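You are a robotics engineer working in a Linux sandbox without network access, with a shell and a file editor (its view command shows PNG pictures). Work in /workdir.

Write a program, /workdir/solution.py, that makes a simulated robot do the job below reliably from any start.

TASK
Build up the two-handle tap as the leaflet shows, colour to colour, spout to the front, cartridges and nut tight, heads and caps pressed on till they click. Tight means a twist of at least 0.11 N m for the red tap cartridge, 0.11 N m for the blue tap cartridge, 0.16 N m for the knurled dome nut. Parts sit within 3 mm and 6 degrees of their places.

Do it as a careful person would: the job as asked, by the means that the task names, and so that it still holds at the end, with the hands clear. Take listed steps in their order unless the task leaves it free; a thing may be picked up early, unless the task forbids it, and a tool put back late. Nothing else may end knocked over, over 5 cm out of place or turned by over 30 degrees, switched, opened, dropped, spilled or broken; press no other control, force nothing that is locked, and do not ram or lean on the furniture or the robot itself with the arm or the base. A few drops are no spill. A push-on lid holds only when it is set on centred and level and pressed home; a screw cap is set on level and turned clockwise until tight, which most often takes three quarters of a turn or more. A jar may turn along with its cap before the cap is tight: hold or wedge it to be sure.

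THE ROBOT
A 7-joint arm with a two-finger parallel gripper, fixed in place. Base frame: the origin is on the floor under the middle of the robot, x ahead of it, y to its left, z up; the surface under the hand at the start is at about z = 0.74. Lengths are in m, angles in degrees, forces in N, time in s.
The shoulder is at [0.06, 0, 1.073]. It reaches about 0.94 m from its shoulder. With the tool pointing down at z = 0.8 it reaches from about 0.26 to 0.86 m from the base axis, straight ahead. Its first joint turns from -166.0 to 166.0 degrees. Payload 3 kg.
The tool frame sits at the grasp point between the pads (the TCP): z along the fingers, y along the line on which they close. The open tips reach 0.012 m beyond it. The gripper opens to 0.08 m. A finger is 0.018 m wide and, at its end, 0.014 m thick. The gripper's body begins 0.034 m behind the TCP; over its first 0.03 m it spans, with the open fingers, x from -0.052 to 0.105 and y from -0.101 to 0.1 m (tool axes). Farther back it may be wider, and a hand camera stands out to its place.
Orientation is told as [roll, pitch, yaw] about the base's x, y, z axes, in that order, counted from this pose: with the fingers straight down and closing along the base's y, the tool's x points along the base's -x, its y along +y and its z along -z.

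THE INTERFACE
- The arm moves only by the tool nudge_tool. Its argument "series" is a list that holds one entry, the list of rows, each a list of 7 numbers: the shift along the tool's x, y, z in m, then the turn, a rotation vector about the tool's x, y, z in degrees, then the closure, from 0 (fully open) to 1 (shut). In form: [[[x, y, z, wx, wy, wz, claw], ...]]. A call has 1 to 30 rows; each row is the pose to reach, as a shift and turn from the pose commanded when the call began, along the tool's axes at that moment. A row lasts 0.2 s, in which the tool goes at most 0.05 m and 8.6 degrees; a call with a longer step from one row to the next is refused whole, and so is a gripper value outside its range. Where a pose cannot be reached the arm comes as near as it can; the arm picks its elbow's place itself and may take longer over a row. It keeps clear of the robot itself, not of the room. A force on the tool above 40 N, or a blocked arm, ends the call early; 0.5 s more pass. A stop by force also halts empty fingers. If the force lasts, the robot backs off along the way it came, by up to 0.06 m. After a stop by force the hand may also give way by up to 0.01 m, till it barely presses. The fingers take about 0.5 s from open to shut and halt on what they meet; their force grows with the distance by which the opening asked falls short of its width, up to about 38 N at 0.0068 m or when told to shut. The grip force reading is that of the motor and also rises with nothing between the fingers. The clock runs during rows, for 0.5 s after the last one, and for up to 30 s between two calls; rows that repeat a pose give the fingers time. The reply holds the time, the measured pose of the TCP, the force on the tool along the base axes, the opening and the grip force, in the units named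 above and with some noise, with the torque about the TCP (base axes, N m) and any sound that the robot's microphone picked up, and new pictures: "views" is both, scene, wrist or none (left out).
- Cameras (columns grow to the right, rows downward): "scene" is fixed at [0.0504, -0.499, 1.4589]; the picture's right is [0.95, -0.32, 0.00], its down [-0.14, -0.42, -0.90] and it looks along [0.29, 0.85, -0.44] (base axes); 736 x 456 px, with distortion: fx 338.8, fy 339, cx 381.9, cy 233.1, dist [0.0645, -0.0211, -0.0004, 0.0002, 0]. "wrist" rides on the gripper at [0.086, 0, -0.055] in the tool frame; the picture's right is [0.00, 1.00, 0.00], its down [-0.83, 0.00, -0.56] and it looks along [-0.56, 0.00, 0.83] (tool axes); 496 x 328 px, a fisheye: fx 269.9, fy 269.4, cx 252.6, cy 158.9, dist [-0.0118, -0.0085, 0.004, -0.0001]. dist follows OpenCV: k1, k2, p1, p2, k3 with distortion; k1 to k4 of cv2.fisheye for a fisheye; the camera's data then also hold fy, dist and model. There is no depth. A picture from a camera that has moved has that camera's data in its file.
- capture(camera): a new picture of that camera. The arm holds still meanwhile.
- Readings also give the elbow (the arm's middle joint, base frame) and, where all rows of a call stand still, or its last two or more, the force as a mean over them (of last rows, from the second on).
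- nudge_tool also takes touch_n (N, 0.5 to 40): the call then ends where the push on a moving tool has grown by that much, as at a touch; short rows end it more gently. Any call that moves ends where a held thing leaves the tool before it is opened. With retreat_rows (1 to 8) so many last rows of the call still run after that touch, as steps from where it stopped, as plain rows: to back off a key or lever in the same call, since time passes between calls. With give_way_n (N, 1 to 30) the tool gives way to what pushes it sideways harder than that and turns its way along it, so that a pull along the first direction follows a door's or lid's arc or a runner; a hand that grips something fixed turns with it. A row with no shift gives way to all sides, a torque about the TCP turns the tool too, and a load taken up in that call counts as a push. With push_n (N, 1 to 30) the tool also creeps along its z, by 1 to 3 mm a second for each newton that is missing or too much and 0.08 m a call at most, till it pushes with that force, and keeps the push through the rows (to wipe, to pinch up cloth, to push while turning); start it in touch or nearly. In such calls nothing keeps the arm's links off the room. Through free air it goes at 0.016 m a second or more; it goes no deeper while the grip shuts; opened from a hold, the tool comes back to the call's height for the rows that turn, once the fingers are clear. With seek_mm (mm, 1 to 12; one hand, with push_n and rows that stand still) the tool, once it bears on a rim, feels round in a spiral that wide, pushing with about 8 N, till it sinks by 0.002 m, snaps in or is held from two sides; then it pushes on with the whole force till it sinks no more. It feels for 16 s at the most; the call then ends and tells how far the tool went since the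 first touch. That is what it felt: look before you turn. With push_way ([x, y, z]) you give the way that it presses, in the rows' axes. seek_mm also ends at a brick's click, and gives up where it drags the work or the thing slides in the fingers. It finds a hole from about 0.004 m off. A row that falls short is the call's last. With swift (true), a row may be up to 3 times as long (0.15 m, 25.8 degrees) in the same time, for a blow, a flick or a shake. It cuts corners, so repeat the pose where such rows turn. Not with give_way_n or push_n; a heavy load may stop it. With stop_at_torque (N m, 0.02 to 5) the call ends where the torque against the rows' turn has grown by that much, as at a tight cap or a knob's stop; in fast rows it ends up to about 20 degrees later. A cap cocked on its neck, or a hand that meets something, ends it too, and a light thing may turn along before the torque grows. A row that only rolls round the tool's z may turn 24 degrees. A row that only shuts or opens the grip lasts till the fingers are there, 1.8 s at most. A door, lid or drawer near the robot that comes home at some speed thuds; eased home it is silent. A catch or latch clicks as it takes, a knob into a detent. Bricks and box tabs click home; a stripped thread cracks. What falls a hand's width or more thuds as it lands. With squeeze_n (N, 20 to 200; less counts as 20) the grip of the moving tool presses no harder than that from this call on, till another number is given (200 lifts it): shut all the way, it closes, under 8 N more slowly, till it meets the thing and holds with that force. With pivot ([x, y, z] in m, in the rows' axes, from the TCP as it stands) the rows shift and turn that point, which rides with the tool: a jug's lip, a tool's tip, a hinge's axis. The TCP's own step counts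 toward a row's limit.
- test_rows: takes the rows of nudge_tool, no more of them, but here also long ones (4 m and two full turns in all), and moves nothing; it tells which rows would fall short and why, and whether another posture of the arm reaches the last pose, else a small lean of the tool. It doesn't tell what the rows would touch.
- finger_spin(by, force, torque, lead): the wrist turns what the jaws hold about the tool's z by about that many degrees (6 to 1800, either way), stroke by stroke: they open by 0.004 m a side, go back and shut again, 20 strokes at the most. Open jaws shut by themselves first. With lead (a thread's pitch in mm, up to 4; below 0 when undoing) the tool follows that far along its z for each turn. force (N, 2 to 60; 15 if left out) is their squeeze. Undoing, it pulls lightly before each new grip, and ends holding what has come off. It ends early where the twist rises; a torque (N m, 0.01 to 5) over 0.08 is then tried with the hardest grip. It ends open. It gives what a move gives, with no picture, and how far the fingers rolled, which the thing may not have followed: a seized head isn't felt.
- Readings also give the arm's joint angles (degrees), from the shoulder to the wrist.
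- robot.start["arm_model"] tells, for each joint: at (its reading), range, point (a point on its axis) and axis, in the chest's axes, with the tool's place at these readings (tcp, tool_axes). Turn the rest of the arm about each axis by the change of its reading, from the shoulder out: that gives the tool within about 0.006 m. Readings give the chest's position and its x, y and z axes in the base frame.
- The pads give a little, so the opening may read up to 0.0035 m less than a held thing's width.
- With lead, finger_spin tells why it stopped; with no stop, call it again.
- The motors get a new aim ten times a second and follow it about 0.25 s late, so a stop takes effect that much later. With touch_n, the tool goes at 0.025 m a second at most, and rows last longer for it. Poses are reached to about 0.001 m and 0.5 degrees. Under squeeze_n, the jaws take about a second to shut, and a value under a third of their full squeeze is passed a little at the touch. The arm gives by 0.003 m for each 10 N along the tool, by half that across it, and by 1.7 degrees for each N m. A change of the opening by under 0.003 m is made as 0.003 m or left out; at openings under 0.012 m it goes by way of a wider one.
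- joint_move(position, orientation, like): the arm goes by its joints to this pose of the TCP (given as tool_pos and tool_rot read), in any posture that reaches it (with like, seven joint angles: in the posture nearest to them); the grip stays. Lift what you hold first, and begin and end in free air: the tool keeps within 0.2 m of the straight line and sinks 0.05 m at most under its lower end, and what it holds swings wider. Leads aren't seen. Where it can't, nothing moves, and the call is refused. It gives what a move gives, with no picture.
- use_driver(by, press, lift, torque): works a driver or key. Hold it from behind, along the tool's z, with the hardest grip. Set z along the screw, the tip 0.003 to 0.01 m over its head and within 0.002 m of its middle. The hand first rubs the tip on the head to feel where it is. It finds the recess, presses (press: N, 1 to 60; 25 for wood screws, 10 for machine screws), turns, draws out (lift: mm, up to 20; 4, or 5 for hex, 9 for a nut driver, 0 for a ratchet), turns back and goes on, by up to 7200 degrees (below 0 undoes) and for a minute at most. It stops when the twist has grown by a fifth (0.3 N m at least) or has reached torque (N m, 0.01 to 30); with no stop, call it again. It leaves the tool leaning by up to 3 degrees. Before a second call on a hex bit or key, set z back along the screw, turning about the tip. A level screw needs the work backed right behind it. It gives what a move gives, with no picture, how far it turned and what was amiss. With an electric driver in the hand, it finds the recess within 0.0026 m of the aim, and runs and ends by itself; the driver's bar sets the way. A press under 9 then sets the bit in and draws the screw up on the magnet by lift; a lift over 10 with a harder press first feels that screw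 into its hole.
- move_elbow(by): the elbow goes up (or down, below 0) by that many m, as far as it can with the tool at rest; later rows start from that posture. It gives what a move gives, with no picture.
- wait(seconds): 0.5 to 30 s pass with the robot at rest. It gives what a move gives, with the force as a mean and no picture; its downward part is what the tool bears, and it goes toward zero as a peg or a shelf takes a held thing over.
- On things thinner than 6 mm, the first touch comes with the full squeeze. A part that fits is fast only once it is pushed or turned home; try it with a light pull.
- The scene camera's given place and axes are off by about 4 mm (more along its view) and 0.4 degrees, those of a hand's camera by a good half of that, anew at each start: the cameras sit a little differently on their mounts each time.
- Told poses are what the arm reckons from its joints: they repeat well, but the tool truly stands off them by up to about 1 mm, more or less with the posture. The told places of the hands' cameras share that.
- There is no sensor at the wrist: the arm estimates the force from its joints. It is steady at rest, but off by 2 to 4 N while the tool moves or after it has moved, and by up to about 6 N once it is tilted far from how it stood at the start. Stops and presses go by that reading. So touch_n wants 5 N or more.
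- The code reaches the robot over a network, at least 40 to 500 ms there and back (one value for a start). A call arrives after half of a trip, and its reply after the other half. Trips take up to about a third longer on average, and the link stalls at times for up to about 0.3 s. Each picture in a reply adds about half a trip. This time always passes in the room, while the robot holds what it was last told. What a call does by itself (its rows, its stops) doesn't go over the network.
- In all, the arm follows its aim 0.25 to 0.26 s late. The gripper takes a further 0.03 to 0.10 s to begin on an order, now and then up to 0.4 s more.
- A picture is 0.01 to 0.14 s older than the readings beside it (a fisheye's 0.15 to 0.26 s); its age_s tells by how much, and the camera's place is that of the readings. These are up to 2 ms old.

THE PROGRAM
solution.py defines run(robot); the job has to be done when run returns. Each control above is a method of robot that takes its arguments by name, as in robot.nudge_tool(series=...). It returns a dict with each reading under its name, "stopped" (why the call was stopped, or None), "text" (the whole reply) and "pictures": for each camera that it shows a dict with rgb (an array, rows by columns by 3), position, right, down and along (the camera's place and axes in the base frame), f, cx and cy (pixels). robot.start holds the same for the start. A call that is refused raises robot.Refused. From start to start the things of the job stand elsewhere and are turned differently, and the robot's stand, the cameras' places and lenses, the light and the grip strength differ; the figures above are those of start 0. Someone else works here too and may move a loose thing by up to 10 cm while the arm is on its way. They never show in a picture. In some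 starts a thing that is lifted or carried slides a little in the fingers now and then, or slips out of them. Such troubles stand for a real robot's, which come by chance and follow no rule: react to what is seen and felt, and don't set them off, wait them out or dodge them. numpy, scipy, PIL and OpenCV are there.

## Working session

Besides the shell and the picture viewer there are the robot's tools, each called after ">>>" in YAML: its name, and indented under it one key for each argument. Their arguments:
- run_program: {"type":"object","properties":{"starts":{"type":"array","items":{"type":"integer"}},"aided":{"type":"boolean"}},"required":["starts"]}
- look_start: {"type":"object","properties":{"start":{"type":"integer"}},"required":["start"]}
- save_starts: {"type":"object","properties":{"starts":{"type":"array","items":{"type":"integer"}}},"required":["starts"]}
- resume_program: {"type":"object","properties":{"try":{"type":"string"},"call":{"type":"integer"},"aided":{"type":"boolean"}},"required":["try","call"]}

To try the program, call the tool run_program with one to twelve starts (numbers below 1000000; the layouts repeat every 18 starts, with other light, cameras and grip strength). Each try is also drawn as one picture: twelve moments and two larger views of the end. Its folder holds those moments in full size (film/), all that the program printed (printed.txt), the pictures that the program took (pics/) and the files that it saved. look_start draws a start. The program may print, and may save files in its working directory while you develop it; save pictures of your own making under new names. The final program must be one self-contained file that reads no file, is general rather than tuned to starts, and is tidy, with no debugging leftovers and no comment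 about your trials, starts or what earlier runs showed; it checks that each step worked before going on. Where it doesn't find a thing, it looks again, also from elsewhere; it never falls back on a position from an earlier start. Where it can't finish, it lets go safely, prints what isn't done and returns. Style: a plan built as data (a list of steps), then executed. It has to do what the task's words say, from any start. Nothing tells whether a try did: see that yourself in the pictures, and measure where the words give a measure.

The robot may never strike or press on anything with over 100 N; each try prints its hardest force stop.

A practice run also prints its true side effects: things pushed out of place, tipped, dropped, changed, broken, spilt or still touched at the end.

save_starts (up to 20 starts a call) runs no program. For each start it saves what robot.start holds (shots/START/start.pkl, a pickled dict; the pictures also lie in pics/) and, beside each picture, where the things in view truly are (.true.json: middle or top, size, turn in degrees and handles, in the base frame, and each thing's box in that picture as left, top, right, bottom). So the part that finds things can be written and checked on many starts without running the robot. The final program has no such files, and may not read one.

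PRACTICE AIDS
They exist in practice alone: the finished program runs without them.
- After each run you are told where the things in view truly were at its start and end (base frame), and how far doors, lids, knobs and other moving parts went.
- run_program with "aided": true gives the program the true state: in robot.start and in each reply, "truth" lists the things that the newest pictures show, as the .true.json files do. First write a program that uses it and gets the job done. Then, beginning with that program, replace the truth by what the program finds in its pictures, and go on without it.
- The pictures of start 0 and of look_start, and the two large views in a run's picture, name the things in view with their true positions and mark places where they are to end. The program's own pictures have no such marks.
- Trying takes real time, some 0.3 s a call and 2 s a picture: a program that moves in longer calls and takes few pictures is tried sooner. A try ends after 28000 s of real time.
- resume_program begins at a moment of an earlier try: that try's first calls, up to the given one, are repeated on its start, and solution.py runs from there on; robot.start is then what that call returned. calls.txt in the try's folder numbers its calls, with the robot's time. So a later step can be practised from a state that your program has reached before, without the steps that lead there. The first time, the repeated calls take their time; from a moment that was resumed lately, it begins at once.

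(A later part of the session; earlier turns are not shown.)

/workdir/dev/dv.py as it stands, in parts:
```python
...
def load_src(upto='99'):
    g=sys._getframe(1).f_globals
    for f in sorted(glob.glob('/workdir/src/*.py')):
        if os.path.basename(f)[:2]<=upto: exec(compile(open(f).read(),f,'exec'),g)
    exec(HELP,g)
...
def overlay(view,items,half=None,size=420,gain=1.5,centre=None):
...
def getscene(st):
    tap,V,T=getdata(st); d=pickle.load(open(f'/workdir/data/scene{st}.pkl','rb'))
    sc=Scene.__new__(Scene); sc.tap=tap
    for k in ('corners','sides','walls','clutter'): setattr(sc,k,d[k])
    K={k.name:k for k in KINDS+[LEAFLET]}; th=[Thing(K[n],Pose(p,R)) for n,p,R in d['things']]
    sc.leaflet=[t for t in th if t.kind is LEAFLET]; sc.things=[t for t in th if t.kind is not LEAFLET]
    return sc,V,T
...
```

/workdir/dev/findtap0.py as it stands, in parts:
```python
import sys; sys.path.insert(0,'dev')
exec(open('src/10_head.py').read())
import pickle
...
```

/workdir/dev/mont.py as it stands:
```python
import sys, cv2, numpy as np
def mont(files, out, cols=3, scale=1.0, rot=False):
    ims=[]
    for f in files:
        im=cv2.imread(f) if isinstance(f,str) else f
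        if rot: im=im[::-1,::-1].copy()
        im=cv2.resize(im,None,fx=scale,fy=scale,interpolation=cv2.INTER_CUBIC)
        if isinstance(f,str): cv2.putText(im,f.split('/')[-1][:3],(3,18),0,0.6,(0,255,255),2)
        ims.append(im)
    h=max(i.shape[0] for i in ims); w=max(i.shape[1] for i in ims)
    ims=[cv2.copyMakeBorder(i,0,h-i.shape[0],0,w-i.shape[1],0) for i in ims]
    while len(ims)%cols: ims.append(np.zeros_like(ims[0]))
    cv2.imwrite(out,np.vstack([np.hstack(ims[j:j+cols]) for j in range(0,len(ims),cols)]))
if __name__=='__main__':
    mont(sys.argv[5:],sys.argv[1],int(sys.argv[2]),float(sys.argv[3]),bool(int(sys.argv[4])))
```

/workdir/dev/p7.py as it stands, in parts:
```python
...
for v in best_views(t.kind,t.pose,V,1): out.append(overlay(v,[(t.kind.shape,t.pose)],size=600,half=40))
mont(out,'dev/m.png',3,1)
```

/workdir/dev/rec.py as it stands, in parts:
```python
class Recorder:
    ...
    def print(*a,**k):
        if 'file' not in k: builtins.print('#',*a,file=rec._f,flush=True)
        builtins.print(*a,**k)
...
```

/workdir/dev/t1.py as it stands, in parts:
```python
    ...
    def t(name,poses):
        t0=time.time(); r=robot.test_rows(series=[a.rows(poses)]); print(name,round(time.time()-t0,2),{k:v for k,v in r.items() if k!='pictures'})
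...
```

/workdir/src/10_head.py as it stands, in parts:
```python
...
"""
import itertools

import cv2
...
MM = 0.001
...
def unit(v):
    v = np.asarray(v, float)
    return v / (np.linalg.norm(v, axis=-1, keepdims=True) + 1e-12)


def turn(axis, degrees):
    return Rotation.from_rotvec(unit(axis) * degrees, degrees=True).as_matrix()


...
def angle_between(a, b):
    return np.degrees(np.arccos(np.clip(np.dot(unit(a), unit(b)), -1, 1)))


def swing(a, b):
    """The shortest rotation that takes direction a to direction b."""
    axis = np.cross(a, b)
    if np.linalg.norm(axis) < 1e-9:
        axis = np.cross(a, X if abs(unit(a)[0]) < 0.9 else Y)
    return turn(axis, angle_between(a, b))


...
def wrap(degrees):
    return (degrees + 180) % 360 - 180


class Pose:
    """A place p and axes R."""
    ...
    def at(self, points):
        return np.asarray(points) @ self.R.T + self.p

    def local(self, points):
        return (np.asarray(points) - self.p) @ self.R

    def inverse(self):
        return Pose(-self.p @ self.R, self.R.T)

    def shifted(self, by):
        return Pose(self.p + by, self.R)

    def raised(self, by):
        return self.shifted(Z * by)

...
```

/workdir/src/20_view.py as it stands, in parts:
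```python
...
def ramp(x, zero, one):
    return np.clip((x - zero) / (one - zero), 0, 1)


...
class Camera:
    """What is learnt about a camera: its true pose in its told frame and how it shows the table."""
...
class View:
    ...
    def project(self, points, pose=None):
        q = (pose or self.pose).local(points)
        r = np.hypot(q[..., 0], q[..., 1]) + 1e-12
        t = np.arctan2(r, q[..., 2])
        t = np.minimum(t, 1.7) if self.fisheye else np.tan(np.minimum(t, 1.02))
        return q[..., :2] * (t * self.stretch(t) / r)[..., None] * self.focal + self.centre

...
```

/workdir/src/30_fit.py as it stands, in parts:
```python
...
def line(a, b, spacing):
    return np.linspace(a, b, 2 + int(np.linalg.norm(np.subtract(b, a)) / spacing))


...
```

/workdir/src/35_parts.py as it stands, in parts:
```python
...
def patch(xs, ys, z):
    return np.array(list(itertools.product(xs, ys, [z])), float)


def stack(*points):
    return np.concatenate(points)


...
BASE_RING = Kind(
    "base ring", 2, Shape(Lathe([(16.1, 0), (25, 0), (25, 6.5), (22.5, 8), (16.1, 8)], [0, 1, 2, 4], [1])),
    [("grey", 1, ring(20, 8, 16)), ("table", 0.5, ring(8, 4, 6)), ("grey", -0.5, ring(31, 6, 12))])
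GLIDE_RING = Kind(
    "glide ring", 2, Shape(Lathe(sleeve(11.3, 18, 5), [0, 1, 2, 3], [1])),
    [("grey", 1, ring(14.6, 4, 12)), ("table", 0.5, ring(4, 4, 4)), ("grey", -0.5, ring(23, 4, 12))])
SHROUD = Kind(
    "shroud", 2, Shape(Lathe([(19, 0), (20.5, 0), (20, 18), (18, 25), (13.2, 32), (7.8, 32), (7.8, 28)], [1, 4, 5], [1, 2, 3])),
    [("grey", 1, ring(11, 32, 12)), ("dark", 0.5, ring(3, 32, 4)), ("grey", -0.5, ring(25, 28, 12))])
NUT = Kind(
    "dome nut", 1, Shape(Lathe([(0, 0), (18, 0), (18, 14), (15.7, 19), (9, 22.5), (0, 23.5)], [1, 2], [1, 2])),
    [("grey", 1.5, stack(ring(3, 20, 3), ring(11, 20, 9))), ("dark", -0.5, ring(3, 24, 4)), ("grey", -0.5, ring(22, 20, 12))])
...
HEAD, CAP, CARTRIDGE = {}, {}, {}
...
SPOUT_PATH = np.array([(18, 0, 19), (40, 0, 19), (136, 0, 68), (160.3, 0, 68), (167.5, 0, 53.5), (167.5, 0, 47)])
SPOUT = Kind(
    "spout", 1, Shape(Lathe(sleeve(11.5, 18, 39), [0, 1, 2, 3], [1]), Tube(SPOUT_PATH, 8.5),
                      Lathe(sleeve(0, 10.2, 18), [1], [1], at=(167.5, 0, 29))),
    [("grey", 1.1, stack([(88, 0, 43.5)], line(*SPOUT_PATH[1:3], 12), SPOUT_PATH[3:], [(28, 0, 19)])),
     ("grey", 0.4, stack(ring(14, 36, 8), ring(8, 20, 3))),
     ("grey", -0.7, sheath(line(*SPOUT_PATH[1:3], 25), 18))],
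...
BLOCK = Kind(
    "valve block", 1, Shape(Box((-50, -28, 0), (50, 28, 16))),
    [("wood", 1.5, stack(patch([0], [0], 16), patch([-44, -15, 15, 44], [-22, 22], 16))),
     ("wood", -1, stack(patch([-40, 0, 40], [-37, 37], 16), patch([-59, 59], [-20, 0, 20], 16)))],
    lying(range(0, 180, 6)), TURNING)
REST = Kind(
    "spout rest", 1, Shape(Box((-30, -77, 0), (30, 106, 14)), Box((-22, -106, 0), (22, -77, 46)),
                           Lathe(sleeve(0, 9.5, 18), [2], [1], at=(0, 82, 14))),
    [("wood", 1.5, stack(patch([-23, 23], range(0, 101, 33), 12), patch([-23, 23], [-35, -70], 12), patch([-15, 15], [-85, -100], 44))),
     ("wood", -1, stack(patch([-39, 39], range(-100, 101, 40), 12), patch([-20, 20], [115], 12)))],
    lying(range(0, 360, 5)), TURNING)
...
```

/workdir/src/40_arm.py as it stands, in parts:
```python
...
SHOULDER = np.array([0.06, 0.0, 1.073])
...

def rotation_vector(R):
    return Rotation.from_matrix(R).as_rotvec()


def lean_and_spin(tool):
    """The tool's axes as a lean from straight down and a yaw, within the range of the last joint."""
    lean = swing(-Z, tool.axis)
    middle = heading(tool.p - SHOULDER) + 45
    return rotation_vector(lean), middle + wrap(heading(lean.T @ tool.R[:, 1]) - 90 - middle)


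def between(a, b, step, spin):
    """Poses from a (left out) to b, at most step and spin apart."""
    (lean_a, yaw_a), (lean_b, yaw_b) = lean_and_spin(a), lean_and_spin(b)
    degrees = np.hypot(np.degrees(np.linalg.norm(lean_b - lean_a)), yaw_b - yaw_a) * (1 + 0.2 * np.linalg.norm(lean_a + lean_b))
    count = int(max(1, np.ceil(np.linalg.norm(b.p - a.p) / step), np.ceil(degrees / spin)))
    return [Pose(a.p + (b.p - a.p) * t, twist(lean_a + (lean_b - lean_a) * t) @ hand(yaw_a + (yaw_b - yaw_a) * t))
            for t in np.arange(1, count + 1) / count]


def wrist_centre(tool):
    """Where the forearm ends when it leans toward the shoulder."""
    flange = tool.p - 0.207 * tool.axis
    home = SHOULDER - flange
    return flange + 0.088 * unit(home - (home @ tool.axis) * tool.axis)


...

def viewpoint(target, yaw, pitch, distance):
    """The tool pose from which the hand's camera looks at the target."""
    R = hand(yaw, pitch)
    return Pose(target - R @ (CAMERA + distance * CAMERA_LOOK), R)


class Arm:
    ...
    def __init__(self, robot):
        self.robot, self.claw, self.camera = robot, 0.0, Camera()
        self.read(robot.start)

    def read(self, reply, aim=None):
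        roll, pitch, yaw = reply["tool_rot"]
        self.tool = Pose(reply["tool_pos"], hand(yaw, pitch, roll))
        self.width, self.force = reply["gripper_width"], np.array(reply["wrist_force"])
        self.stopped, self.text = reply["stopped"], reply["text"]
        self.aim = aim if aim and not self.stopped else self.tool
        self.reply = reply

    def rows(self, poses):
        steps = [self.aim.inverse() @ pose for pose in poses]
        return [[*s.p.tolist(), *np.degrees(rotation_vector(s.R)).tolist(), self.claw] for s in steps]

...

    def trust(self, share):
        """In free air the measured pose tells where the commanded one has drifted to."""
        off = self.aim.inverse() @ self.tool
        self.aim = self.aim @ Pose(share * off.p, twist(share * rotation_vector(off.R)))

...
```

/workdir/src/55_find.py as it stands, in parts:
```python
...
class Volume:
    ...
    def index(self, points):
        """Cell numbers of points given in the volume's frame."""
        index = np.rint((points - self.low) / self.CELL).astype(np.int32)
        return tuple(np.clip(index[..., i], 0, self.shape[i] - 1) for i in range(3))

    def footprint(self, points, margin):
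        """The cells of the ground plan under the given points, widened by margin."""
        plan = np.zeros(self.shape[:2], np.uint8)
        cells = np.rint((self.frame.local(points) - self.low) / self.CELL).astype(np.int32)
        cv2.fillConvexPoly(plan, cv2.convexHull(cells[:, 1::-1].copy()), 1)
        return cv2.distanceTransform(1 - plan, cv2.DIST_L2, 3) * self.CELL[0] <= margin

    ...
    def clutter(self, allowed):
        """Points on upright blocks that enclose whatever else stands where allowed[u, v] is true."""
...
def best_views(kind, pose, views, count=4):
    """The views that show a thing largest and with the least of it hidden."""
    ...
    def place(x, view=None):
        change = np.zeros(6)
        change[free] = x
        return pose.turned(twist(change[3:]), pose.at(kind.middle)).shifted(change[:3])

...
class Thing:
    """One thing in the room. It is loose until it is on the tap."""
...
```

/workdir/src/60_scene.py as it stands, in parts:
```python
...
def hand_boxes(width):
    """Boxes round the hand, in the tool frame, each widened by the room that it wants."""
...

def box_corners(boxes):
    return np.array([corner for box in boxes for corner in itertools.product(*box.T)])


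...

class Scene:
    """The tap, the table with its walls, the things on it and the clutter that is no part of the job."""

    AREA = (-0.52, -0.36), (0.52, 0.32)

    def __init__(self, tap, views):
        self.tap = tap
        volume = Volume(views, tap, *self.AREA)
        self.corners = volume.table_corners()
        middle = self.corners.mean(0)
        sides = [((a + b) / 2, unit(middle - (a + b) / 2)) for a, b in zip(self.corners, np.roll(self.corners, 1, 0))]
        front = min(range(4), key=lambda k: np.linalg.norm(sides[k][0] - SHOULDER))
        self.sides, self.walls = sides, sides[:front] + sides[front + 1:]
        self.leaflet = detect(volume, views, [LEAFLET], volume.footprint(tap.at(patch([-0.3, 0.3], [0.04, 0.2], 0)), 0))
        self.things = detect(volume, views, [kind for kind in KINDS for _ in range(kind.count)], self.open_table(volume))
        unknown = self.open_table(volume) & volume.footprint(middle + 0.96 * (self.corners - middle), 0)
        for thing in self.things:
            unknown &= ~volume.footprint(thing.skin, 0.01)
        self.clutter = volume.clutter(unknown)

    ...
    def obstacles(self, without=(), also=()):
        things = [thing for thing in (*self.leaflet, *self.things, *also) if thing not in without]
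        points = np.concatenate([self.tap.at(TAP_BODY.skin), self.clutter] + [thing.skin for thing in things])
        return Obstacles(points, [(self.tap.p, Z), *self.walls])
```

>>> run_program:
  starts: [9]

```text
start 9: the program ran to its end; ended at 14 s after 9 calls; force stops 0; side effects: none; picture: runs/020_start9/film.png
truly, at the start (base frame, m): base ring middle [0.115, 0.661, 0.744], turned 121.0 degrees; valve shroud middle [0.104, 0.4, 0.756], turned -104.0 degrees; base ring middle [0.075, 0.508, 0.744], turned -149.0 degrees; valve shroud middle [0.192, 0.478, 0.756], turned -11.0 degrees; glide ring middle [0.414, 0.439, 0.742], turned 171.0 degrees; glide ring middle [0.516, 0.404, 0.742], turned 10.0 degrees; swivel spout middle [0.666, 0.502, 0.794], turned -10.0 degrees; red tap cartridge middle [0.215, 0.571, 0.77], turned 2.0 degrees; red tap head middle [0.356, 0.363, 0.754], turned 15.0 degrees; red index cap middle [0.298, 0.468, 0.747], turned 130.0 degrees; blue tap cartridge middle [0.155, 0.569, 0.77], turned 2.0 degrees; blue tap head middle [0.279, 0.392, 0.754], turned 11.0 degrees; blue index cap middle [0.352, 0.458, 0.747], turned -14.0 degrees; knurled dome nut middle [0.48, 0.464, 0.752], turned -96.0 degrees
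truly, at the end (base frame, m): base ring middle [0.115, 0.661, 0.744], turned 121.0 degrees; valve shroud middle [0.104, 0.4, 0.756], turned -104.0 degrees; base ring middle [0.075, 0.508, 0.744], turned -149.0 degrees; valve shroud middle [0.192, 0.478, 0.756], turned -11.0 degrees; glide ring middle [0.414, 0.439, 0.742], turned 171.0 degrees; glide ring middle [0.516, 0.404, 0.742], turned 10.0 degrees; swivel spout middle [0.666, 0.502, 0.794], turned -10.0 degrees; red tap cartridge middle [0.215, 0.571, 0.77], turned 2.0 degrees; red tap head middle [0.356, 0.363, 0.754], turned 15.0 degrees; red index cap middle [0.298, 0.468, 0.747], turned 130.0 degrees; blue tap cartridge middle [0.155, 0.569, 0.77], turned 2.0 degrees; blue tap head middle [0.279, 0.392, 0.754], turned 11.0 degrees; blue index cap middle [0.352, 0.458, 0.747], turned -14.0 degrees; knurled dome nut middle [0.48, 0.464, 0.752], turned -96.0 degrees; door middle [0.872, -0.25, 0.999], turned to 0.0 degrees (shut 0.0, open 100.0)
truly, parts that move: door turns from 0 (shut) to 100 (open) degrees: 0 at the start, 0 to 0 on the way, 0 at the end
ok 0.14 {'stopped': None, 'text': 'every row is in reach', 'every row is in reach': ''}
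far 0.41 {'stopped': None, 'text': 'would fall short: row 2 (row 2: the arm is stretched; short by 0.034 m and 0.0 degrees; another posture of the arm reaches the last pose)', 'would fall short': 'row 2 (row 2: the arm is stretched; short by 0.034 m and 0.0 degrees; another posture of the arm reaches the last pose)'}
j6 0.31 {'stopped': None, 'text': 'would fall short: row 2 (row 2: joint 5 at its end (1 is at the shoulder); short by 0.005 m and 4.0 degrees; no clear posture reaches the last pose from here; it does with the tool turned by [-6.0, 0.0, -14.0] degrees about the base axes)', 'would fall short': 'row 2 (row 2: joint 5 at its end (1 is at the shoulder); short by 0.005 m and 4.0 degrees; no clear posture reaches the last pose from here; it does with the tool turned by [-6.0, 0.0, -14.0] degrees about the base axes)'}
j7 0.17 {'stopped': None, 'text': 'every row is in reach', 'every row is in reach': ''}
1.0883705615997314 4.0 time: 4.0
tool_pos: [0.5992, -0.0011, 0.9994]
tool_rot: [0.2, 0.1, 60.0]
wrist_force: [-1.1, -0.1, 0.6]
wrist_torque: [0.09, -0.26, -0.09]
gripper_width: 0.08
gripper_force: 0.1
joint angles: [20.8, 3.7, -21.1, 125.5, 1.7, 51.3, -61.4]
elbow: [0.1609, 0.007, 1.383]
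joints allow a turn about the tool's z of: [180.0, -140.0]
chest position: [0.0001, -0.0002, 1.0732]
chest axes: [[1.0, -0.0001, -0.0001], [0.0001, 1.0, 0.0], [0.0001, 0.0, 1.0]]
3.6962218284606934 12.3
1.3584189414978027
```

```bash
cd /workdir; mkdir -p old; cp -r src old/src_a
python - <<'E'
import re
s=open('src/40_arm.py').read()
a=s.index('def rotation_vector'); b=s.index('def between')
s=s[:a]+'''def rotation_vector(R):
    return Rotation.from_matrix(R).as_rotvec()


def dot(a, b):
    return np.sum(a * b, -1)


def yaw_of(p, R):
    """The yaw of tool poses, counted on through the range of the last joint, and that range's middle."""
    middle = np.degrees(np.arctan2(p[..., 1], p[..., 0] - SHOULDER[0])) + 45
    yaw = np.degrees(np.arctan2(-R[..., 1, 0] - R[..., 0, 1], R[..., 1, 1] - R[..., 0, 0]))
    return middle + wrap(yaw - middle), middle


def lean_and_spin(tool):
    """The tool's axes as a lean from straight down and a yaw."""
    return rotation_vector(swing(-Z, tool.axis)), yaw_of(tool.p, tool.R)[0]


'''+s[b:]
a=s.index('def wrist_centre'); b=s.index('def viewpoint')
s=s[:a]+'''def wrist_centre(p, R):
    """Where the forearm ends when it leans toward the shoulder."""
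    axis = R[..., 2]
    flange = p - 0.207 * axis
    home = SHOULDER - flange
    return flange + 0.088 * unit(home - dot(home, axis)[..., None] * axis)


def strain(p, R):
    """How awkward tool poses are for the arm: 0 at ease, infinite out of reach."""
    upper, fore, axis = 0.3266, 0.3928, R[..., 2]
    wrist = wrist_centre(p, R) - SHOULDER
    span = np.linalg.norm(wrist, axis=-1)
    dip = (np.arcsin(-wrist[..., 2] / span) + np.radians(12.1)
           + np.arccos(np.clip((span ** 2 + fore ** 2 - upper ** 2) / (2 * span * fore), -1, 1)))
    under = -unit(wrist * [1, 1, 0]) * np.sin(dip)[..., None] - Z * np.cos(dip)[..., None]
    bend = np.degrees(np.arcsin(np.clip(dot(axis, under), -1, 1)))
    lean = np.degrees(np.arccos(np.clip(-axis[..., 2], -1, 1)))
    yaw, middle = yaw_of(p, R)
    cost = lean / 25 + ((yaw - middle + 20) / 130) ** 2 + 2 * ramp(bend, 5, -30) + 0.6 * ramp(span, 0.69, 0.713)
    able = (span > 0.26) & (span < 0.713) & (abs(yaw - middle) < 140) & (bend > -30) & (lean < 72)
    return np.where(able, cost, np.inf)


def reachable(tool):
    return strain(tool.p, tool.R) < np.inf


'''+s[b:]
s=s.replace('''        self.robot, self.claw, self.camera = robot, 0.0, Camera()
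''','''        self.robot, self.claw, self.camera, self.snaps = robot, 0.0, Camera(), 0
''')
s=s.replace('''        self.stopped, self.text = reply["stopped"], reply["text"]
''','''        self.torque, self.text = np.array(reply["wrist_torque"]), reply["text"]
        self.stopped = reply["stopped"] or ("out of reach" if "out of reach" in self.text else None)
        self.snaps += "snap" in reply.get("heard", "")
''')
s=s.replace('''    def trust(self, share):''','''    def can(self, *poses):
        """Whether the joints allow the way through the poses."""
        way = [pose for a, b in zip((self.aim,) + poses, poses) for pose in between(a, b, 0.3, 50)]
        try:
            return "fall short" not in self.robot.test_rows(series=[self.rows(way)])["text"]
        except self.robot.Refused:
            return False

    def trust(self, share):''')
open('src/40_arm.py','w').write(s)

s=open('src/60_scene.py').read()
a=s.index('def box_corners'); b=s.index('class Scene')
s=s[:a]+'''class Hull:
    """Boxes that move together."""

    def __init__(self, boxes):
        self.low, self.high = np.array(boxes).transpose(1, 0, 2)
        self.corners = np.array([corner for box in boxes for corner in itertools.product(*np.transpose(box))])

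    def gap(self, pose, points, far):
        """The least distance of the points from the boxes, up to far; below 0 inside."""
        points = pose.local(points)
        points = points[np.all((points > self.low.min(0) - far) & (points < self.high.max(0) + far), 1)]
        return np.maximum(self.low - points[:, None], points[:, None] - self.high).max(2).min(initial=far)


@functools.cache
def hand_hull(width):
    return Hull(hand_boxes(width))


@functools.cache
def load_hull(kind):
    return Hull([(skin.min(0), skin.max(0)) for skin in (piece.skin() for piece in kind.shape.pieces)])


class Obstacles:
    """Points and walls to keep clear of, over a floor. A wall is (point, normal toward the free side)."""

    FAR, WRIST = 0.02, 0.068

    def __init__(self, points, walls, floor):
        self.points, self.floor = points, floor
        self.normals = np.array([normal for _, normal in walls]).reshape(-1, 3)
        self.offsets = np.array([point @ normal for point, normal in walls])

    def gap(self, pose, hull, over_floor=0.0):
        """The room round a hull. It has to keep over_floor above the floor."""
        corners = pose.at(hull.corners)
        if corners[:, 2].min() < self.floor + over_floor:
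            return -1.0
        walls = (corners @ self.normals.T - self.offsets).min(initial=1)
        return walls if walls < 0 else min(walls, hull.gap(pose, self.points, self.FAR))

    def hand_gap(self, tool, width, over_floor=0.0):
        gap = self.gap(tool, hand_hull(round(width, 4)), over_floor)
        if gap < 0 or tool.axis[2] < -0.95:
            return gap
        wrist = wrist_centre(tool.p, tool.R)
        nearest = np.linalg.norm(self.points - wrist, axis=1).min(initial=wrist[2] - self.floor)
        return min(gap, nearest - self.WRIST)


'''+s[b:]
s=s.replace("return Obstacles(points, [(self.tap.p, Z), *self.walls])","return Obstacles(points, self.walls, self.tap.p[2])")
s=s.replace('''        for thing in self.things:
            unknown &= ~volume.footprint(thing.skin, 0.01)
''','''        for thing in (*self.things, *self.leaflet):
            unknown &= ~volume.footprint(thing.skin, 0.01 + 0.1 * min(thing.kind.size, 0.15))
''')
open('src/60_scene.py','w').write(s)
s=open('src/10_head.py').read()
s=s.replace("import itertools\n","import functools\nimport itertools\nfrom collections import namedtuple\n")
open('src/10_head.py','w').write(s)
E
grep -h "heard" runs/01[0-3]*/printed.txt runs/*/trace.txt 2>/dev/null| head -5
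cat > src/65_grips.py <<'E'


# ---------------------------------------------------------------- grips

class Handle:
    """A round stretch of a thing that the pads can pinch. They keep beyond its start, by one of the slides.

    A rough handle holds the thing well enough to move it, but not to fit it.
    """

    def __init__(self, start, end, width, slides=(0,), rough=False):
        self.points = line(start, end, 0.5) * MM
        self.axis = unit(np.subtract(end, start))
        self.width, self.slides, self.rough = width * MM, np.array(slides) * MM, rough


def waist(low, high, width, **options):
    return Handle((0, 0, low), (0, 0, high), width, **options)


HANDLES = {BASE_RING: [waist(1.5, 6.5, 50)], GLIDE_RING: [waist(1.5, 5, 36)], SHROUD: [waist(11, 19, 41)],
           NUT: [waist(2.5, 14, 36)],
           SPOUT: [waist(18, 39, 36), Handle(*SPOUT_PATH[1:3], 17, range(0, 81, 16), True),
                   Handle(*SPOUT_PATH[2:4], 17, rough=True)]}
for hue in ("red", "blue"):
    HANDLES.update({HEAD[hue]: [waist(7, 25, 44)], CAP[hue]: [waist(7.3, 12.8, 22)],
                    CARTRIDGE[hue]: [waist(18, 29.5, 21), waist(31, 40, 14.2, rough=True)]})
BALANCE = {SPOUT: np.array([72, 0, 38]) * MM}
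TABLE_ROOM = 0.7 * MM

Grip = namedtuple("Grip", "cost tool handle opening")
Goal = namedtuple("Goal", "cost pose")


def grips(thing, handles, spare):
    """The ways to hold a thing where it lies, with the jaws wider than it by spare; the cheapest first."""
    found = []
    for handle in handles:
        points, axis = thing.pose.at(handle.points), thing.pose.R @ handle.axis
        level = unit(np.cross(axis, Z if abs(axis[2]) < 0.999 else thing.pose.p - SHOULDER))
        spin, pitch, slide, back = (a.reshape(-1, 1) for a in np.meshgrid(
            np.radians(np.arange(0, 360, 10)), np.radians(np.arange(-180, 180, 5)), handle.slides, [0, 3 * MM]))
        y = level * np.cos(spin) + np.cross(axis, level) * np.sin(spin)
        z = np.cross(y, axis) * np.sin(pitch) - axis * np.cos(pitch)
        R = np.stack([np.cross(y, z), y, z], -1)
        p = points[0] + axis * (slide + 12 * MM * abs(np.cos(pitch)) + 9.5 * MM * abs(np.sin(pitch)))
        opening = handle.width + spare
        lowest = p[:, 2] + (R[:, 2] @ hand_hull(opening).corners.T).min(1)
        up = unit(Z - y * y[:, 2:])
        p = p + up * (back + np.maximum(TABLE_ROOM + 1e-5 + thing.floor - lowest, 0)[:, None] / (up[:, 2:] + 1e-6))
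        cost = strain(p, R) + 2 * abs(y[:, 2]) + 0.2 * back[:, 0] / MM
        p, R, cost = (a[cost < np.inf] for a in (p, R, cost))
        on_pad = (points - p[:, None]) @ R / MM
        depth = np.minimum(9.5 - abs(on_pad[..., 0]), 8.75 - abs(on_pad[..., 2] - 3.25))
        bite = 0.5 * ramp(depth, 0, 3).sum(1)
        lever = np.linalg.norm((p - thing.pose.at(BALANCE.get(thing.kind, thing.kind.middle)))[:, :2], axis=1)
        cost = cost + 3 / (bite + 0.1) + handle.rough * (1 + lever / 0.025)
        found += [Grip(cost[k], Pose(p[k], R[k]), handle, opening) for k in np.flatnonzero(bite > 0.8)]
    return sorted(found, key=lambda grip: grip.cost)


def off(tool, by=0.025):
    """The pose from which the open fingers slide straight onto their place."""
    return tool.shifted(by * unit(Z - tool.R[:, 1] * tool.R[2, 1]))


def access(tool, opening, obstacles, own):
    """The cost of coming down to a tool pose round a thing with the skin own; infinite if it is barred."""
    least = Obstacles.FAR
    for pose in (tool, off(tool, 0.012), *(off(tool).raised(z) for z in (0, 0.025, 0.05, 0.09))):
        least = min(least, obstacles.hand_gap(pose, opening))
        if least < 0 or hand_hull(opening).gap(pose, own, 0.0) < 0 or not reachable(pose):
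            return np.inf
    return 2 * ramp(least, 6 * MM, 0) + 0.5 * ramp(least, 15 * MM, 0)


def transfers(thing, goals, obstacles, rough=False):
    """Pairs of a grip and a goal with which the hand can move the thing there, the cheapest first."""
    handles = [handle for handle in HANDLES[thing.kind] if rough or not handle.rough]
    options = [grip._replace(cost=grip.cost + extra) for spare, extra in ((10 * MM, 0), (5 * MM, 1))
               for grip in grips(thing, handles, spare)]
    if not goals or not options:
        return
    goal_costs = np.array([goal.cost for goal in goals])
    goal_p, goal_R = np.array([goal.pose.p for goal in goals]), np.array([goal.pose.R for goal in goals])
    skin, tie = thing.skin, itertools.count()
    queue = [(grip.cost, next(tie), grip, None, None) for grip in options]
    heapq.heapify(queue)
    while queue:
        cost, _, grip, choices, goal = heapq.heappop(queue)
        held = thing.pose.inverse() @ grip.tool
        if goal:
            yield cost, grip, goal
        elif choices is None:
            p, R = goal_p + goal_R @ held.p, goal_R @ held.R
            costs = goal_costs + strain(p, R)
            costs[p[:, 2] + (R[:, 2] @ hand_hull(grip.opening).corners.T).min(1) < obstacles.floor] = np.inf
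            if costs.min() < np.inf:
                closed = hand_hull(grip.handle.width + 2 * MM).gap(grip.tool, skin, 0.0) >= 0
                costs += cost + (access(grip.tool, grip.opening, obstacles, skin) if closed else np.inf)
                choices = [(costs[k], goals[k]) for k in np.argsort(costs)[:60] if costs[k] < np.inf]
        else:
            (_, goal), *choices = choices
            cost += access(goal.pose @ held, grip.handle.width + 6 * MM, obstacles, goal.pose.at(thing.kind.shape.skin))
            if cost < np.inf:
                heapq.heappush(queue, (cost, next(tie), grip, None, goal))
        if choices:
            heapq.heappush(queue, (choices[0][0], next(tie), grip, choices, None))
E
sed -i 's/^import itertools$/import heapq\nimport itertools/' src/10_head.py
sed -i 's/TABLE_ROOM + 1e-5 + thing.floor - lowest/TABLE_ROOM + floor - lowest/; s/def grips(thing, handles, spare)/def grips(thing, handles, spare, floor)/; s/grips(thing, handles, spare)\]/grips(thing, handles, spare, obstacles.floor)]/' src/65_grips.py
cat > dev/g1.py <<'E'
from dv import *
load_src('65')
def seat_goals(tap,u,h,play=0,swivels=range(0,360,15)):
    return [Goal(dz/10+ (0 if len(swivels)>20 else abs(s)/30), tap@Pose([u*MM,0,(h+dz)*MM],turn(Z,s-90))) for s in swivels for dz in range(0,play+1,2)]
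def desc(tool):
    l=angle_between(tool.axis,-Z); return f"lean{l:.0f} roll{np.degrees(np.arcsin(tool.R[2,1])):.0f} cam{'dn' if tool.R[2,0]<-0.02 else 'up' if tool.R[2,0]>0.02 else ''}"
STEPS=[(BASE_RING,-90,44,6),(BASE_RING,90,44,6),(CARTRIDGE['blue'],90,52,0),(CARTRIDGE['red'],-90,52,0),(SHROUD,-90,52,0),(SHROUD,90,52,0),(GLIDE_RING,0,44,30),(SPOUT,0,49,10),(GLIDE_RING,0,89,0),(NUT,0,97,0),(HEAD['red'],-90,86,0),(HEAD['blue'],90,86,0),(CAP['red'],-90,107,0),(CAP['blue'],90,107,0)]
if __name__=='__main__':
  for st in map(int,sys.argv[1:]):
    sc,V,T=getscene(st); s=f'== {st}'; t00=time.time()
    for kind,u,h,play in STEPS:
        t0=time.time(); best=None
        goals=seat_goals(sc.tap,u,h,play,[0] if kind is SPOUT else range(0,360,15))
        for th in [t for t in sc.things if t.kind is kind and t.loose]:
            r=next(transfers(th,goals,sc.obstacles([th])),None)
            if r and (best is None or r[0]<best[0]): best=(*r,th)
        if best:
            c,g,goal,th=best; pl=goal.pose@th.pose.inverse()@g.tool
            if c>3.5: s+=f' | {kind.name} c{c:.1f} {desc(g.tool)} -> {desc(pl)} {time.time()-t0:.0f}s'
        else:
            th=[t for t in sc.things if t.kind is kind and t.loose][0]; s+=f' | {kind.name} NONE {time.time()-t0:.0f}s'
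        th.pose=sc.tap@Pose([u*MM,0,(h-6*(kind in CARTRIDGE.values()))*MM],turn(Z,-90)); th.loose=False
    print(s,f'T{time.time()-t00:.0f}',flush=True)
E
(python dev/g1.py 0 1 2 3 4 5 6 7 8 > /tmp/a.txt &  python dev/g1.py 9 10 11 12 13 14 15 16 17 > /tmp/b.txt; wait); cat /tmp/a.txt /tmp/b.txt
```

```text
[push 20] t699.0 p[0.4912, 0.574, 0.8436] r[-0.3, 0.3, 179.4] F[-6.9, -5.5, 19.7] T[-0.1, -0.27, 0.01] w0.0429 g29.2 mean force: [-5.39, -3.46, 17.29] | heard: snap | stops so far: 2, the hardest at 51 N
Still running in the background as job /tmp/bash_jobs.1000/ba002757bf53 (pid 4324).
```

```bash
cd /workdir; cat /tmp/a.txt /tmp/b.txt; kill -- -$(cat /tmp/bash_jobs.1000/ba002757bf53/pid)
```

```text
== 0 | base ring c3.5 lean15 roll0 camup -> lean15 roll0 camup 6s | base ring c6.3 lean25 roll0 camdn -> lean25 roll0 camdn 2s | glide ring c8.6 lean40 roll0 camup -> lean40 roll0 camup 187s | spout NONE 0s | glide ring c5.3 lean0 roll0 cam -> lean0 roll0 cam 2s | red cap c7.2 lean25 roll0 camdn -> lean25 roll0 camdn 5s | blue cap NONE 3s T212
== 1 | glide ring c8.4 lean35 roll0 camup -> lean35 roll0 camup 64s | spout NONE 0s | glide ring NONE 3s | red cap c6.0 lean10 roll0 camdn -> lean10 roll0 camdn 7s | blue cap c6.5 lean25 roll0 camdn -> lean25 roll0 camdn 6s T95
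== 2 | red cartridge NONE 0s | glide ring c8.8 lean40 roll0 camup -> lean40 roll0 camup 168s | spout c7.1 lean39 roll10 camdn -> lean25 roll-0 camdn 1s | glide ring c8.7 lean15 roll0 camdn -> lean15 roll0 camdn 2s | red head c6.0 lean35 roll0 camup -> lean35 roll0 camup 4s | red cap c3.6 lean5 roll0 camdn -> lean5 roll0 camdn 10s | blue cap NONE 3s T202
== 9 | glide ring c10.1 lean40 roll0 camup -> lean40 roll0 camup 178s | red cap c4.5 lean10 roll0 camdn -> lean10 roll0 camdn 4s | blue cap NONE 4s T207
== 10 | red cartridge NONE 0s | glide ring c8.3 lean35 roll0 camup -> lean35 roll0 camup 153s | spout NONE 0s | dome nut c5.4 lean35 roll0 camdn -> lean35 roll0 camdn 7s | red head c3.8 lean15 roll0 camdn -> lean15 roll0 camdn 4s | red cap c3.7 lean5 roll0 camdn -> lean5 roll0 camdn 12s | blue cap NONE 5s T201
== 11 | glide ring c7.5 lean35 roll0 camup -> lean35 roll0 camup 142s | glide ring NONE 2s | red head c6.3 lean40 roll0 camdn -> lean40 roll0 camdn 4s | red cap c3.9 lean5 roll0 camdn -> lean5 roll0 camdn 7s | blue cap NONE 4s T174
```

```bash
cd /workdir; python - <<'E'
s=open('src/60_scene.py').read()
a=s.index('class Hull'); b=s.index('@functools.cache')
s=s[:a]+'''class Hull:
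    """Boxes that move together, each given by its lowest and highest corner."""

    def __init__(self, boxes):
        low, high = np.array(boxes, np.float32).transpose(1, 2, 0)[..., None]
        self.middles, self.halves = (low + high) / 2, (high - low) / 2
        self.low, self.high = low.min(1), high.max(1)
        self.corners = np.array([corner for box in boxes for corner in itertools.product(*np.transpose(box))])

    def gap(self, pose, points, far):
        """The least distance of the points from the boxes, up to far; below 0 inside."""
        q = np.float32(pose.R.T) @ np.asarray(points, np.float32).T - np.float32(pose.p @ pose.R)[:, None]
        q = q[:, np.all((q > self.low - far) & (q < self.high + far), 0)]
        x, y, z = np.abs(q[:, None] - self.middles) - self.halves
        return float(np.maximum(np.maximum(x, y), z).min(initial=far))


'''+s[b:]
s=s.replace("self.points, self.floor = points, floor","self.points, self.floor = np.asfortranarray(points, np.float32), floor")
open('src/60_scene.py','w').write(s)
s=open('src/65_grips.py').read()
s=s.replace('''            cost += access(goal.pose @ held, grip.handle.width + 6 * MM, obstacles, goal.pose.at(thing.kind.shape.skin))
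''','''            tool = goal.pose @ held
            key = grip.handle, *np.rint([*tool.p * 2000, *tool.R.ravel() * 50])
            if key not in known:
                known[key] = access(tool, grip.handle.width + 6 * MM, obstacles, goal.pose.at(thing.kind.shape.skin))
            cost += known[key]
''').replace("skin, tie = thing.skin, itertools.count()","skin, tie, known = thing.skin, itertools.count(), {}")
open('src/65_grips.py','w').write(s)
s=open('dev/g1.py').read()
s=s.replace("(GLIDE_RING,0,44,30)","(GLIDE_RING,0,64,0)").replace("range(0,360,15)","range(0,360,10)").replace("-90,44,6","-90,44,0").replace("90,44,6","90,44,0").replace("49,10","49,0").replace("h-6*(kind in CARTRIDGE.values())","h-6*(kind in CARTRIDGE.values())-20*(h==64)")
open('dev/g1.py','w').write(s)
E
export OMP_NUM_THREADS=1 OPENBLAS_NUM_THREADS=1; (timeout 500 python dev/g1.py 0 1 2 3 4 5 6 7 8 > /tmp/a.txt &  timeout 500 python dev/g1.py 9 10 11 12 13 14 15 16 17 > /tmp/b.txt; wait); cat /tmp/a.txt /tmp/b.txt | sed 's/roll-\?0 //g; s/lean/L/g'
```

```text
== 0 | base ring c4.7 L15 camup -> L15 camup 1s | base ring c7.3 L25 camdn -> L25 camdn 0s | spout NONE 0s | red cap c7.2 L25 camdn -> L25 camdn 1s | blue cap NONE 1s T7
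== 1 | spout NONE 0s | glide ring NONE 1s | red cap c5.4 L5 camdn -> L5 camdn 1s | blue cap c6.4 L30 camdn -> L30 camdn 1s T8
== 2 | red cartridge NONE 0s | spout c7.5 L39 roll10 camdn -> L25 camdn 0s | glide ring c8.7 L15 camdn -> L15 camdn 1s | red head c6.0 L35 camup -> L35 camup 1s | red cap c3.6 L5 camdn -> L5 camdn 1s | blue cap NONE 1s T9
== 3 | base ring c4.1 L5 camdn -> L5 camdn 1s | spout NONE 0s | glide ring NONE 1s | red cap c6.5 L25 camdn -> L25 camdn 1s | blue cap c4.7 L5 camdn -> L5 camdn 1s T7
== 4 | base ring c3.9 L0 cam -> L0 cam 1s | red head NONE 1s | red cap c3.6 L5 camdn -> L5 camdn 1s | blue cap NONE 1s T10
== 5 | base ring c3.6 L5 camup -> L5 camup 1s | red cartridge NONE 0s | red cap c3.8 L5 camdn -> L5 camdn 1s | blue cap c3.8 L5 camup -> L5 camup 1s T9
== 6 | red cartridge NONE 0s | dome nut c4.1 L35 camdn -> L35 camdn 2s | red head c5.9 L40 camdn -> L40 camdn 1s | red cap c3.8 L5 camdn -> L5 camdn 1s | blue cap c3.8 L5 camdn -> L5 camdn 1s T11
== 7 | spout NONE 0s | glide ring NONE 0s | dome nut c4.9 L35 camdn -> L35 camdn 2s | red head c9.2 L40 camdn -> L40 camdn 1s | red cap c6.8 L25 camdn -> L25 camdn 1s | blue cap c8.2 L30 camdn -> L30 camdn 1s T11
== 8 | base ring c6.0 L20 camdn -> L20 camdn 1s | glide ring NONE 1s | red head c4.0 L30 camdn -> L30 camdn 2s | red cap c7.0 L30 camdn -> L30 camdn 1s | blue cap NONE 1s T10
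== 9 | base ring c4.2 L5 camdn -> L5 camdn 1s | glide ring NONE 1s | red cap c4.1 L5 camdn -> L5 camdn 1s | blue cap NONE 1s T9
== 10 | red cartridge NONE 0s | spout NONE 0s | dome nut c5.4 L35 camdn -> L35 camdn 2s | red head c3.8 L15 camdn -> L15 camdn 1s | red cap c3.7 L5 camdn -> L5 camdn 1s | blue cap NONE 1s T12
== 11 | base ring c4.8 L10 camdn -> L10 camdn 1s | glide ring NONE 0s | red head c6.4 L40 camdn -> L40 camdn 1s | red cap c3.9 L5 camdn -> L5 camdn 1s | blue cap NONE 1s T9
== 12 | base ring c3.6 L5 camup -> L5 camup 1s | red cartridge NONE 0s | dome nut NONE 2s | red head c7.1 L35 camup -> L35 camup 1s | red cap c4.8 L5 camdn -> L5 camdn 1s | blue cap NONE 1s T10
== 13 | red cartridge NONE 0s | spout c3.9 L27 roll-25 camdn -> L5 camup 1s | red head NONE 1s | red cap c8.3 L35 camdn -> L35 camdn 1s | blue cap NONE 1s T11
== 14 | base ring c4.6 L5 camup -> L5 camup 1s | red cartridge NONE 0s | glide ring c4.6 L0 cam -> L0 cam 1s | spout NONE 0s | glide ring c8.4 L30 camup -> L30 camup 0s | red head c7.7 L40 camdn -> L40 camdn 1s | red cap c6.4 L20 camdn -> L20 camdn 1s | blue cap NONE 1s T9
== 15 | base ring c5.0 L10 camdn -> L10 camdn 1s | red cartridge NONE 0s | red head c3.7 L30 camdn -> L30 camdn 2s | red cap c3.8 L5 camdn -> L5 camdn 1s | blue cap c5.1 L15 camdn -> L15 camdn 1s T9
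== 16 | base ring c5.2 L20 camup -> L20 camup 1s | glide ring c3.7 L0 cam -> L0 cam 0s | red cap c4.3 L5 camup -> L5 camup 1s | blue cap NONE 1s T8
== 17 | base ring c6.1 L10 camdn -> L10 camdn 1s | red cartridge NONE 0s | spout c6.4 L39 roll-11 camdn -> L25 camdn 0s | dome nut NONE 2s | red head c6.5 L35 camup -> L35 camup 1s | red cap c3.8 L5 camdn -> L5 camdn 1s | blue cap c8.7 L35 camdn -> L35 camdn 1s T11
```

```bash
cd /workdir; python - <<'E'
s=open('src/40_arm.py').read()
s=s.replace("(span > 0.26)","(span > 0.2)").replace("+ 0.6 * ramp(span, 0.69, 0.713)","+ 0.6 * ramp(abs(span - 0.456), 0.225, 0.257)")
open('src/40_arm.py','w').write(s)
s=open('src/65_grips.py').read()
s=s.replace("waist(7.3, 12.8, 22)","waist(7.7, 12.8, 22)")
s+='''

def spots(scene, thing, attitude, cost, obstacles):
    """Goals on free and handy parts of the table for a thing with these axes, turned any way."""
    kind, ground = thing.kind, cKDTree(obstacles.points[::3, :2])
    places = scene.tap.at(patch(np.arange(-0.36, 0.37, 0.02), np.arange(-0.24, 0.05, 0.02), 0))
    handy = abs(np.linalg.norm((places - SHOULDER)[:, :2], axis=1) - 0.58) / 0.15 + np.linalg.norm(places - thing.middle, axis=1)
    goals = []
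    for yaw in range(0, 360, 10):
        R = turn(Z, yaw) @ attitude
        skin = (kind.shape.skin - kind.middle) @ R.T
        if not goals or not (kind.round and attitude[2, 2] > 0.99):
            outline = places[:, None] + skin[cv2.convexHull(np.float32(skin[:, :2]), returnPoints=False)[::3, 0]]
            outline = np.concatenate([outline, (outline + np.roll(outline, 1, 1)) / 2, places[:, None]], 1)
            room = ground.query(outline[..., :2], distance_upper_bound=0.08)[0].min(1)
            inside = np.min([(outline - point) @ normal for point, normal in scene.sides], (0, 2))
            costs = cost + handy + 4 * ramp(np.minimum(room, inside + 0.02), 0.06, 0.015)
            costs[(room < 0.015) | (inside < 0.015)] = np.inf
        goals += [Goal(costs[k], Pose(places[k] - R @ kind.middle - Z * skin[:, 2].min(), R))
                  for k in np.argsort(costs)[:3] if costs[k] < np.inf]
    return goals
'''
open('src/65_grips.py','w').write(s)
E
cat > dev/g2.py <<'E'
from g1 import *
def show(th,goals,obs,name):
    t0=time.time(); r=next(transfers(th,goals,obs,True),None)
    if not r: return f' | {name} NONE {time.time()-t0:.0f}s'
    c,g,goal=r; held=th.pose.inverse()@g.tool; pl=goal.pose@held
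    return f' | {name} c{c:.1f} h{HANDLES[th.kind].index(g.handle)} at{(held.p*1e3).round().astype(int)} {desc(g.tool)} -> {desc(pl)} {time.time()-t0:.0f}s'
for st in map(int,sys.argv[1:]):
    sc,V,T=getscene(st); s=f'== {st}'; sc.clutter=sc.clutter[sc.tap.local(sc.clutter)[:,0]<-0.3]
    th=[t for t in sc.things if t.kind is CARTRIDGE['red']][0]
    if th.pose.axis[2]<0.5:
        b=[t for t in sc.things if t.kind is CARTRIDGE['blue']][0]; b.pose=sc.tap@Pose([.09,0,.046])
        obs=sc.obstacles([th])
        s+=show(th,seat_goals(sc.tap,-90,52,0,range(0,360,10)),obs,'CART boss')+show(th,spots(sc,th,th.pose.R,0,obs),obs,'lie')
    th=[t for t in sc.things if t.kind is SPOUT][0]
    sc.things=[t for t in sc.things if t.kind in (SPOUT,REST,BLOCK,NUT,GLIDE_RING)]+[Thing(k,sc.tap@Pose([u,0,z])) for k,z in ((SHROUD,.052),(CARTRIDGE['red'],.046)) for u in (-.09,.09)]
    obs=sc.obstacles([th])
    if not next(transfers(th,seat_goals(sc.tap,0,49,0,[0]),obs),None) or st in (2,17):
        s+='\n   SPOUT'+show(th,spots(sc,th,turn(Y,11.5),0,obs),obs,'stand')+show(th,seat_goals(sc.tap,0,49,20,range(-60,61,15)),obs,'post')
        if th.pose.axis[2]<0.5:
            sg=np.sign(th.pose.R[2,1])
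            for roll in (15,25,35): s+=show(th,spots(sc,th,turn(Y,11.5)@turn(X,sg*roll),0,obs),obs,f'roll{roll}')
    if len(s)>6: print(s,flush=True)
E
export OMP_NUM_THREADS=1 OPENBLAS_NUM_THREADS=1; (timeout 500 python dev/g2.py 0 1 2 3 4 5 6 7 8 > /tmp/a.txt &  timeout 500 python dev/g2.py 9 10 11 12 13 14 15 16 17 > /tmp/b.txt; wait); cat /tmp/a.txt /tmp/b.txt | sed 's/roll-\?0 //g; s/lean/L/g'
```

```text
== 0
   SPOUT | stand NONE 0s | post NONE 0s | roll15 NONE 0s | roll25 NONE 0s | roll35 NONE 0s
== 1
   SPOUT | stand c4.8 h1 at[96  0 47] L11 roll-9 camdn -> L21 roll-9 camdn 1s | post c3.6 h1 at[96  0 48] L12 camdn -> L13 roll1 camdn 0s
== 2 | CART boss NONE 0s | lie NONE 0s
   SPOUT | stand c4.6 h1 at[94  0 47] L8 camdn -> L7 roll-6 camdn 1s | post c3.2 h1 at[81  0 40] L13 camdn -> L6 roll-5 camup 0s
== 3
   SPOUT | stand c3.0 h1 at[81  0 40] L3 camdn -> L16 roll-7 camdn 0s | post c2.2 h1 at[81  0 40] L3 camdn -> L7 roll-7 camdn 0s
== 5 | CART boss NONE 0s | lie NONE 0s
== 6 | CART boss NONE 0s | lie c5.5 h0 at[-9 -2 27] L10 roll-10 camdn -> L10 roll-10 camdn 0s
== 7
   SPOUT | stand NONE 1s | post NONE 1s | roll15 NONE 1s | roll25 NONE 1s | roll35 NONE 1s
== 10 | CART boss NONE 0s | lie c5.3 h0 at[-9 -2 27] L10 roll-10 camdn -> L10 roll-10 camdn 0s
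   SPOUT | stand c7.0 h1 at[96  0 47] L26 roll-26 camdn -> L32 roll-28 camdn 1s | post c5.9 h1 at[96  0 47] L26 roll-26 camdn -> L26 roll-26 camdn 0s
== 12 | CART boss NONE 0s | lie c2.9 h0 at[-10  -2  27] L10 roll-10 camdn -> L10 roll-10 camdn 0s
== 13 | CART boss NONE 0s | lie NONE 0s
== 14 | CART boss NONE 0s | lie c3.7 h0 at[-10  -2  28] L10 roll-10 camup -> L10 roll-10 camup 0s
   SPOUT | stand NONE 1s | post c8.0 h1 at[120   8  62] L16 roll-10 camdn -> L72 roll59 camup 1s | roll15 NONE 1s | roll25 c8.2 h1 at[117  10  64] L20 roll-20 camdn -> L41 roll38 camup 1s | roll35 c6.8 h1 at[119   6  61] L10 roll-10 camdn -> L41 roll39 camup 1s
== 15 | CART boss NONE 0s | lie NONE 0s
== 17 | CART boss NONE 0s | lie NONE 0s
   SPOUT | stand c3.7 h1 at[80  0 39] L9 camdn -> L6 roll4 camdn 0s | post c3.1 h1 at[80  0 39] L9 camdn -> L8 roll4 camup 0s
```

```bash
cd /workdir; sed -i 's/waist(18, 29.5, 21), waist(31, 40, 14.2, rough=True)/waist(18, 29.5, 21, slides=(0, 2, 4)), waist(31, 40, 14.2, slides=(0, 2), rough=True)/' src/65_grips.py
sed -i "s/for roll in (15,25,35): s+=/for roll in (25,35,80): s+=/; s/turn(Y,11.5)@turn(X,sg\*roll)/(turn(Y,11.5)@turn(X,sg*roll) if roll<80 else th.pose.R)/" dev/g2.py
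export OMP_NUM_THREADS=1 OPENBLAS_NUM_THREADS=1; (timeout 500 python dev/g2.py 0 2 5 6 7  > /tmp/a.txt &  timeout 500 python dev/g2.py 10 12 13 14 15 17 > /tmp/b.txt; wait); cat /tmp/a.txt /tmp/b.txt | sed 's/roll-\?0 //g; s/lean/L/g'
python - <<'E'
import sys; sys.path.insert(0,'dev')
from dv import *
load_src('65')
out=[]
for st in (2,5,6,13,15,17,0,7,14):
    sc,V,T=getscene(st)
    th=[t for t in sc.things if t.kind is (CARTRIDGE['red'] if st not in (0,7,14) else SPOUT)][0]
    v=best_views(th.kind,th.pose,V[:1]+V[6:])[0]
    im=overlay(v,[],centre=v.project(th.middle),half=45 if st not in (0,7,14) else 110,size=380); cv2.putText(im,str(st),(3,18),0,0.6,(0,255,255),2); out.append(im)
mont(out,'dev/m.png',3,1)
E
```

```text
== 0
   SPOUT | stand NONE 0s | post NONE 0s | roll25 NONE 0s | roll35 NONE 0s | roll80 c7.0 h1 at[52 -3 24] L22 roll-10 camup -> L22 roll-10 camup 1s
== 2 | CART boss NONE 0s | lie NONE 0s
   SPOUT | stand c4.6 h1 at[94  0 47] L8 camdn -> L7 roll-6 camdn 1s | post c3.2 h1 at[81  0 40] L13 camdn -> L6 roll-5 camup 0s
== 5 | CART boss NONE 0s | lie NONE 0s
== 6 | CART boss c14.9 h0 at[-9  0 34] L37 camup -> L65 camdn 0s | lie c5.0 h0 at[-11  -2  31] L10 roll-10 camdn -> L10 roll-10 camdn 0s
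== 7
   SPOUT | stand NONE 0s | post NONE 1s | roll25 NONE 1s | roll35 NONE 1s | roll80 NONE 1s
== 10 | CART boss NONE 0s | lie c5.3 h0 at[-9 -2 27] L10 roll-10 camdn -> L10 roll-10 camdn 0s
   SPOUT | stand c7.0 h1 at[96  0 47] L26 roll-26 camdn -> L32 roll-28 camdn 1s | post c5.9 h1 at[96  0 47] L26 roll-26 camdn -> L26 roll-26 camdn 0s
== 12 | CART boss NONE 0s | lie c2.9 h0 at[-10  -2  27] L10 roll-10 camdn -> L10 roll-10 camdn 0s
== 13 | CART boss NONE 0s | lie NONE 0s
== 14 | CART boss NONE 0s | lie c3.7 h0 at[-10  -2  28] L10 roll-10 camup -> L10 roll-10 camup 0s
   SPOUT | stand NONE 1s | post c8.0 h1 at[120   8  62] L16 roll-10 camdn -> L72 roll59 camup 1s | roll25 c8.2 h1 at[117  10  64] L20 roll-20 camdn -> L41 roll38 camup 1s | roll35 c6.8 h1 at[119   6  61] L10 roll-10 camdn -> L41 roll39 camup 1s | roll80 c5.6 h1 at[120   6  62] L10 roll-10 camup -> L10 roll-10 camup 1s
== 15 | CART boss NONE 0s | lie NONE 0s
== 17 | CART boss NONE 0s | lie NONE 0s
   SPOUT | stand c3.7 h1 at[80  0 39] L9 camdn -> L6 roll4 camdn 0s | post c3.1 h1 at[80  0 39] L9 camdn -> L8 roll4 camup 0s
```

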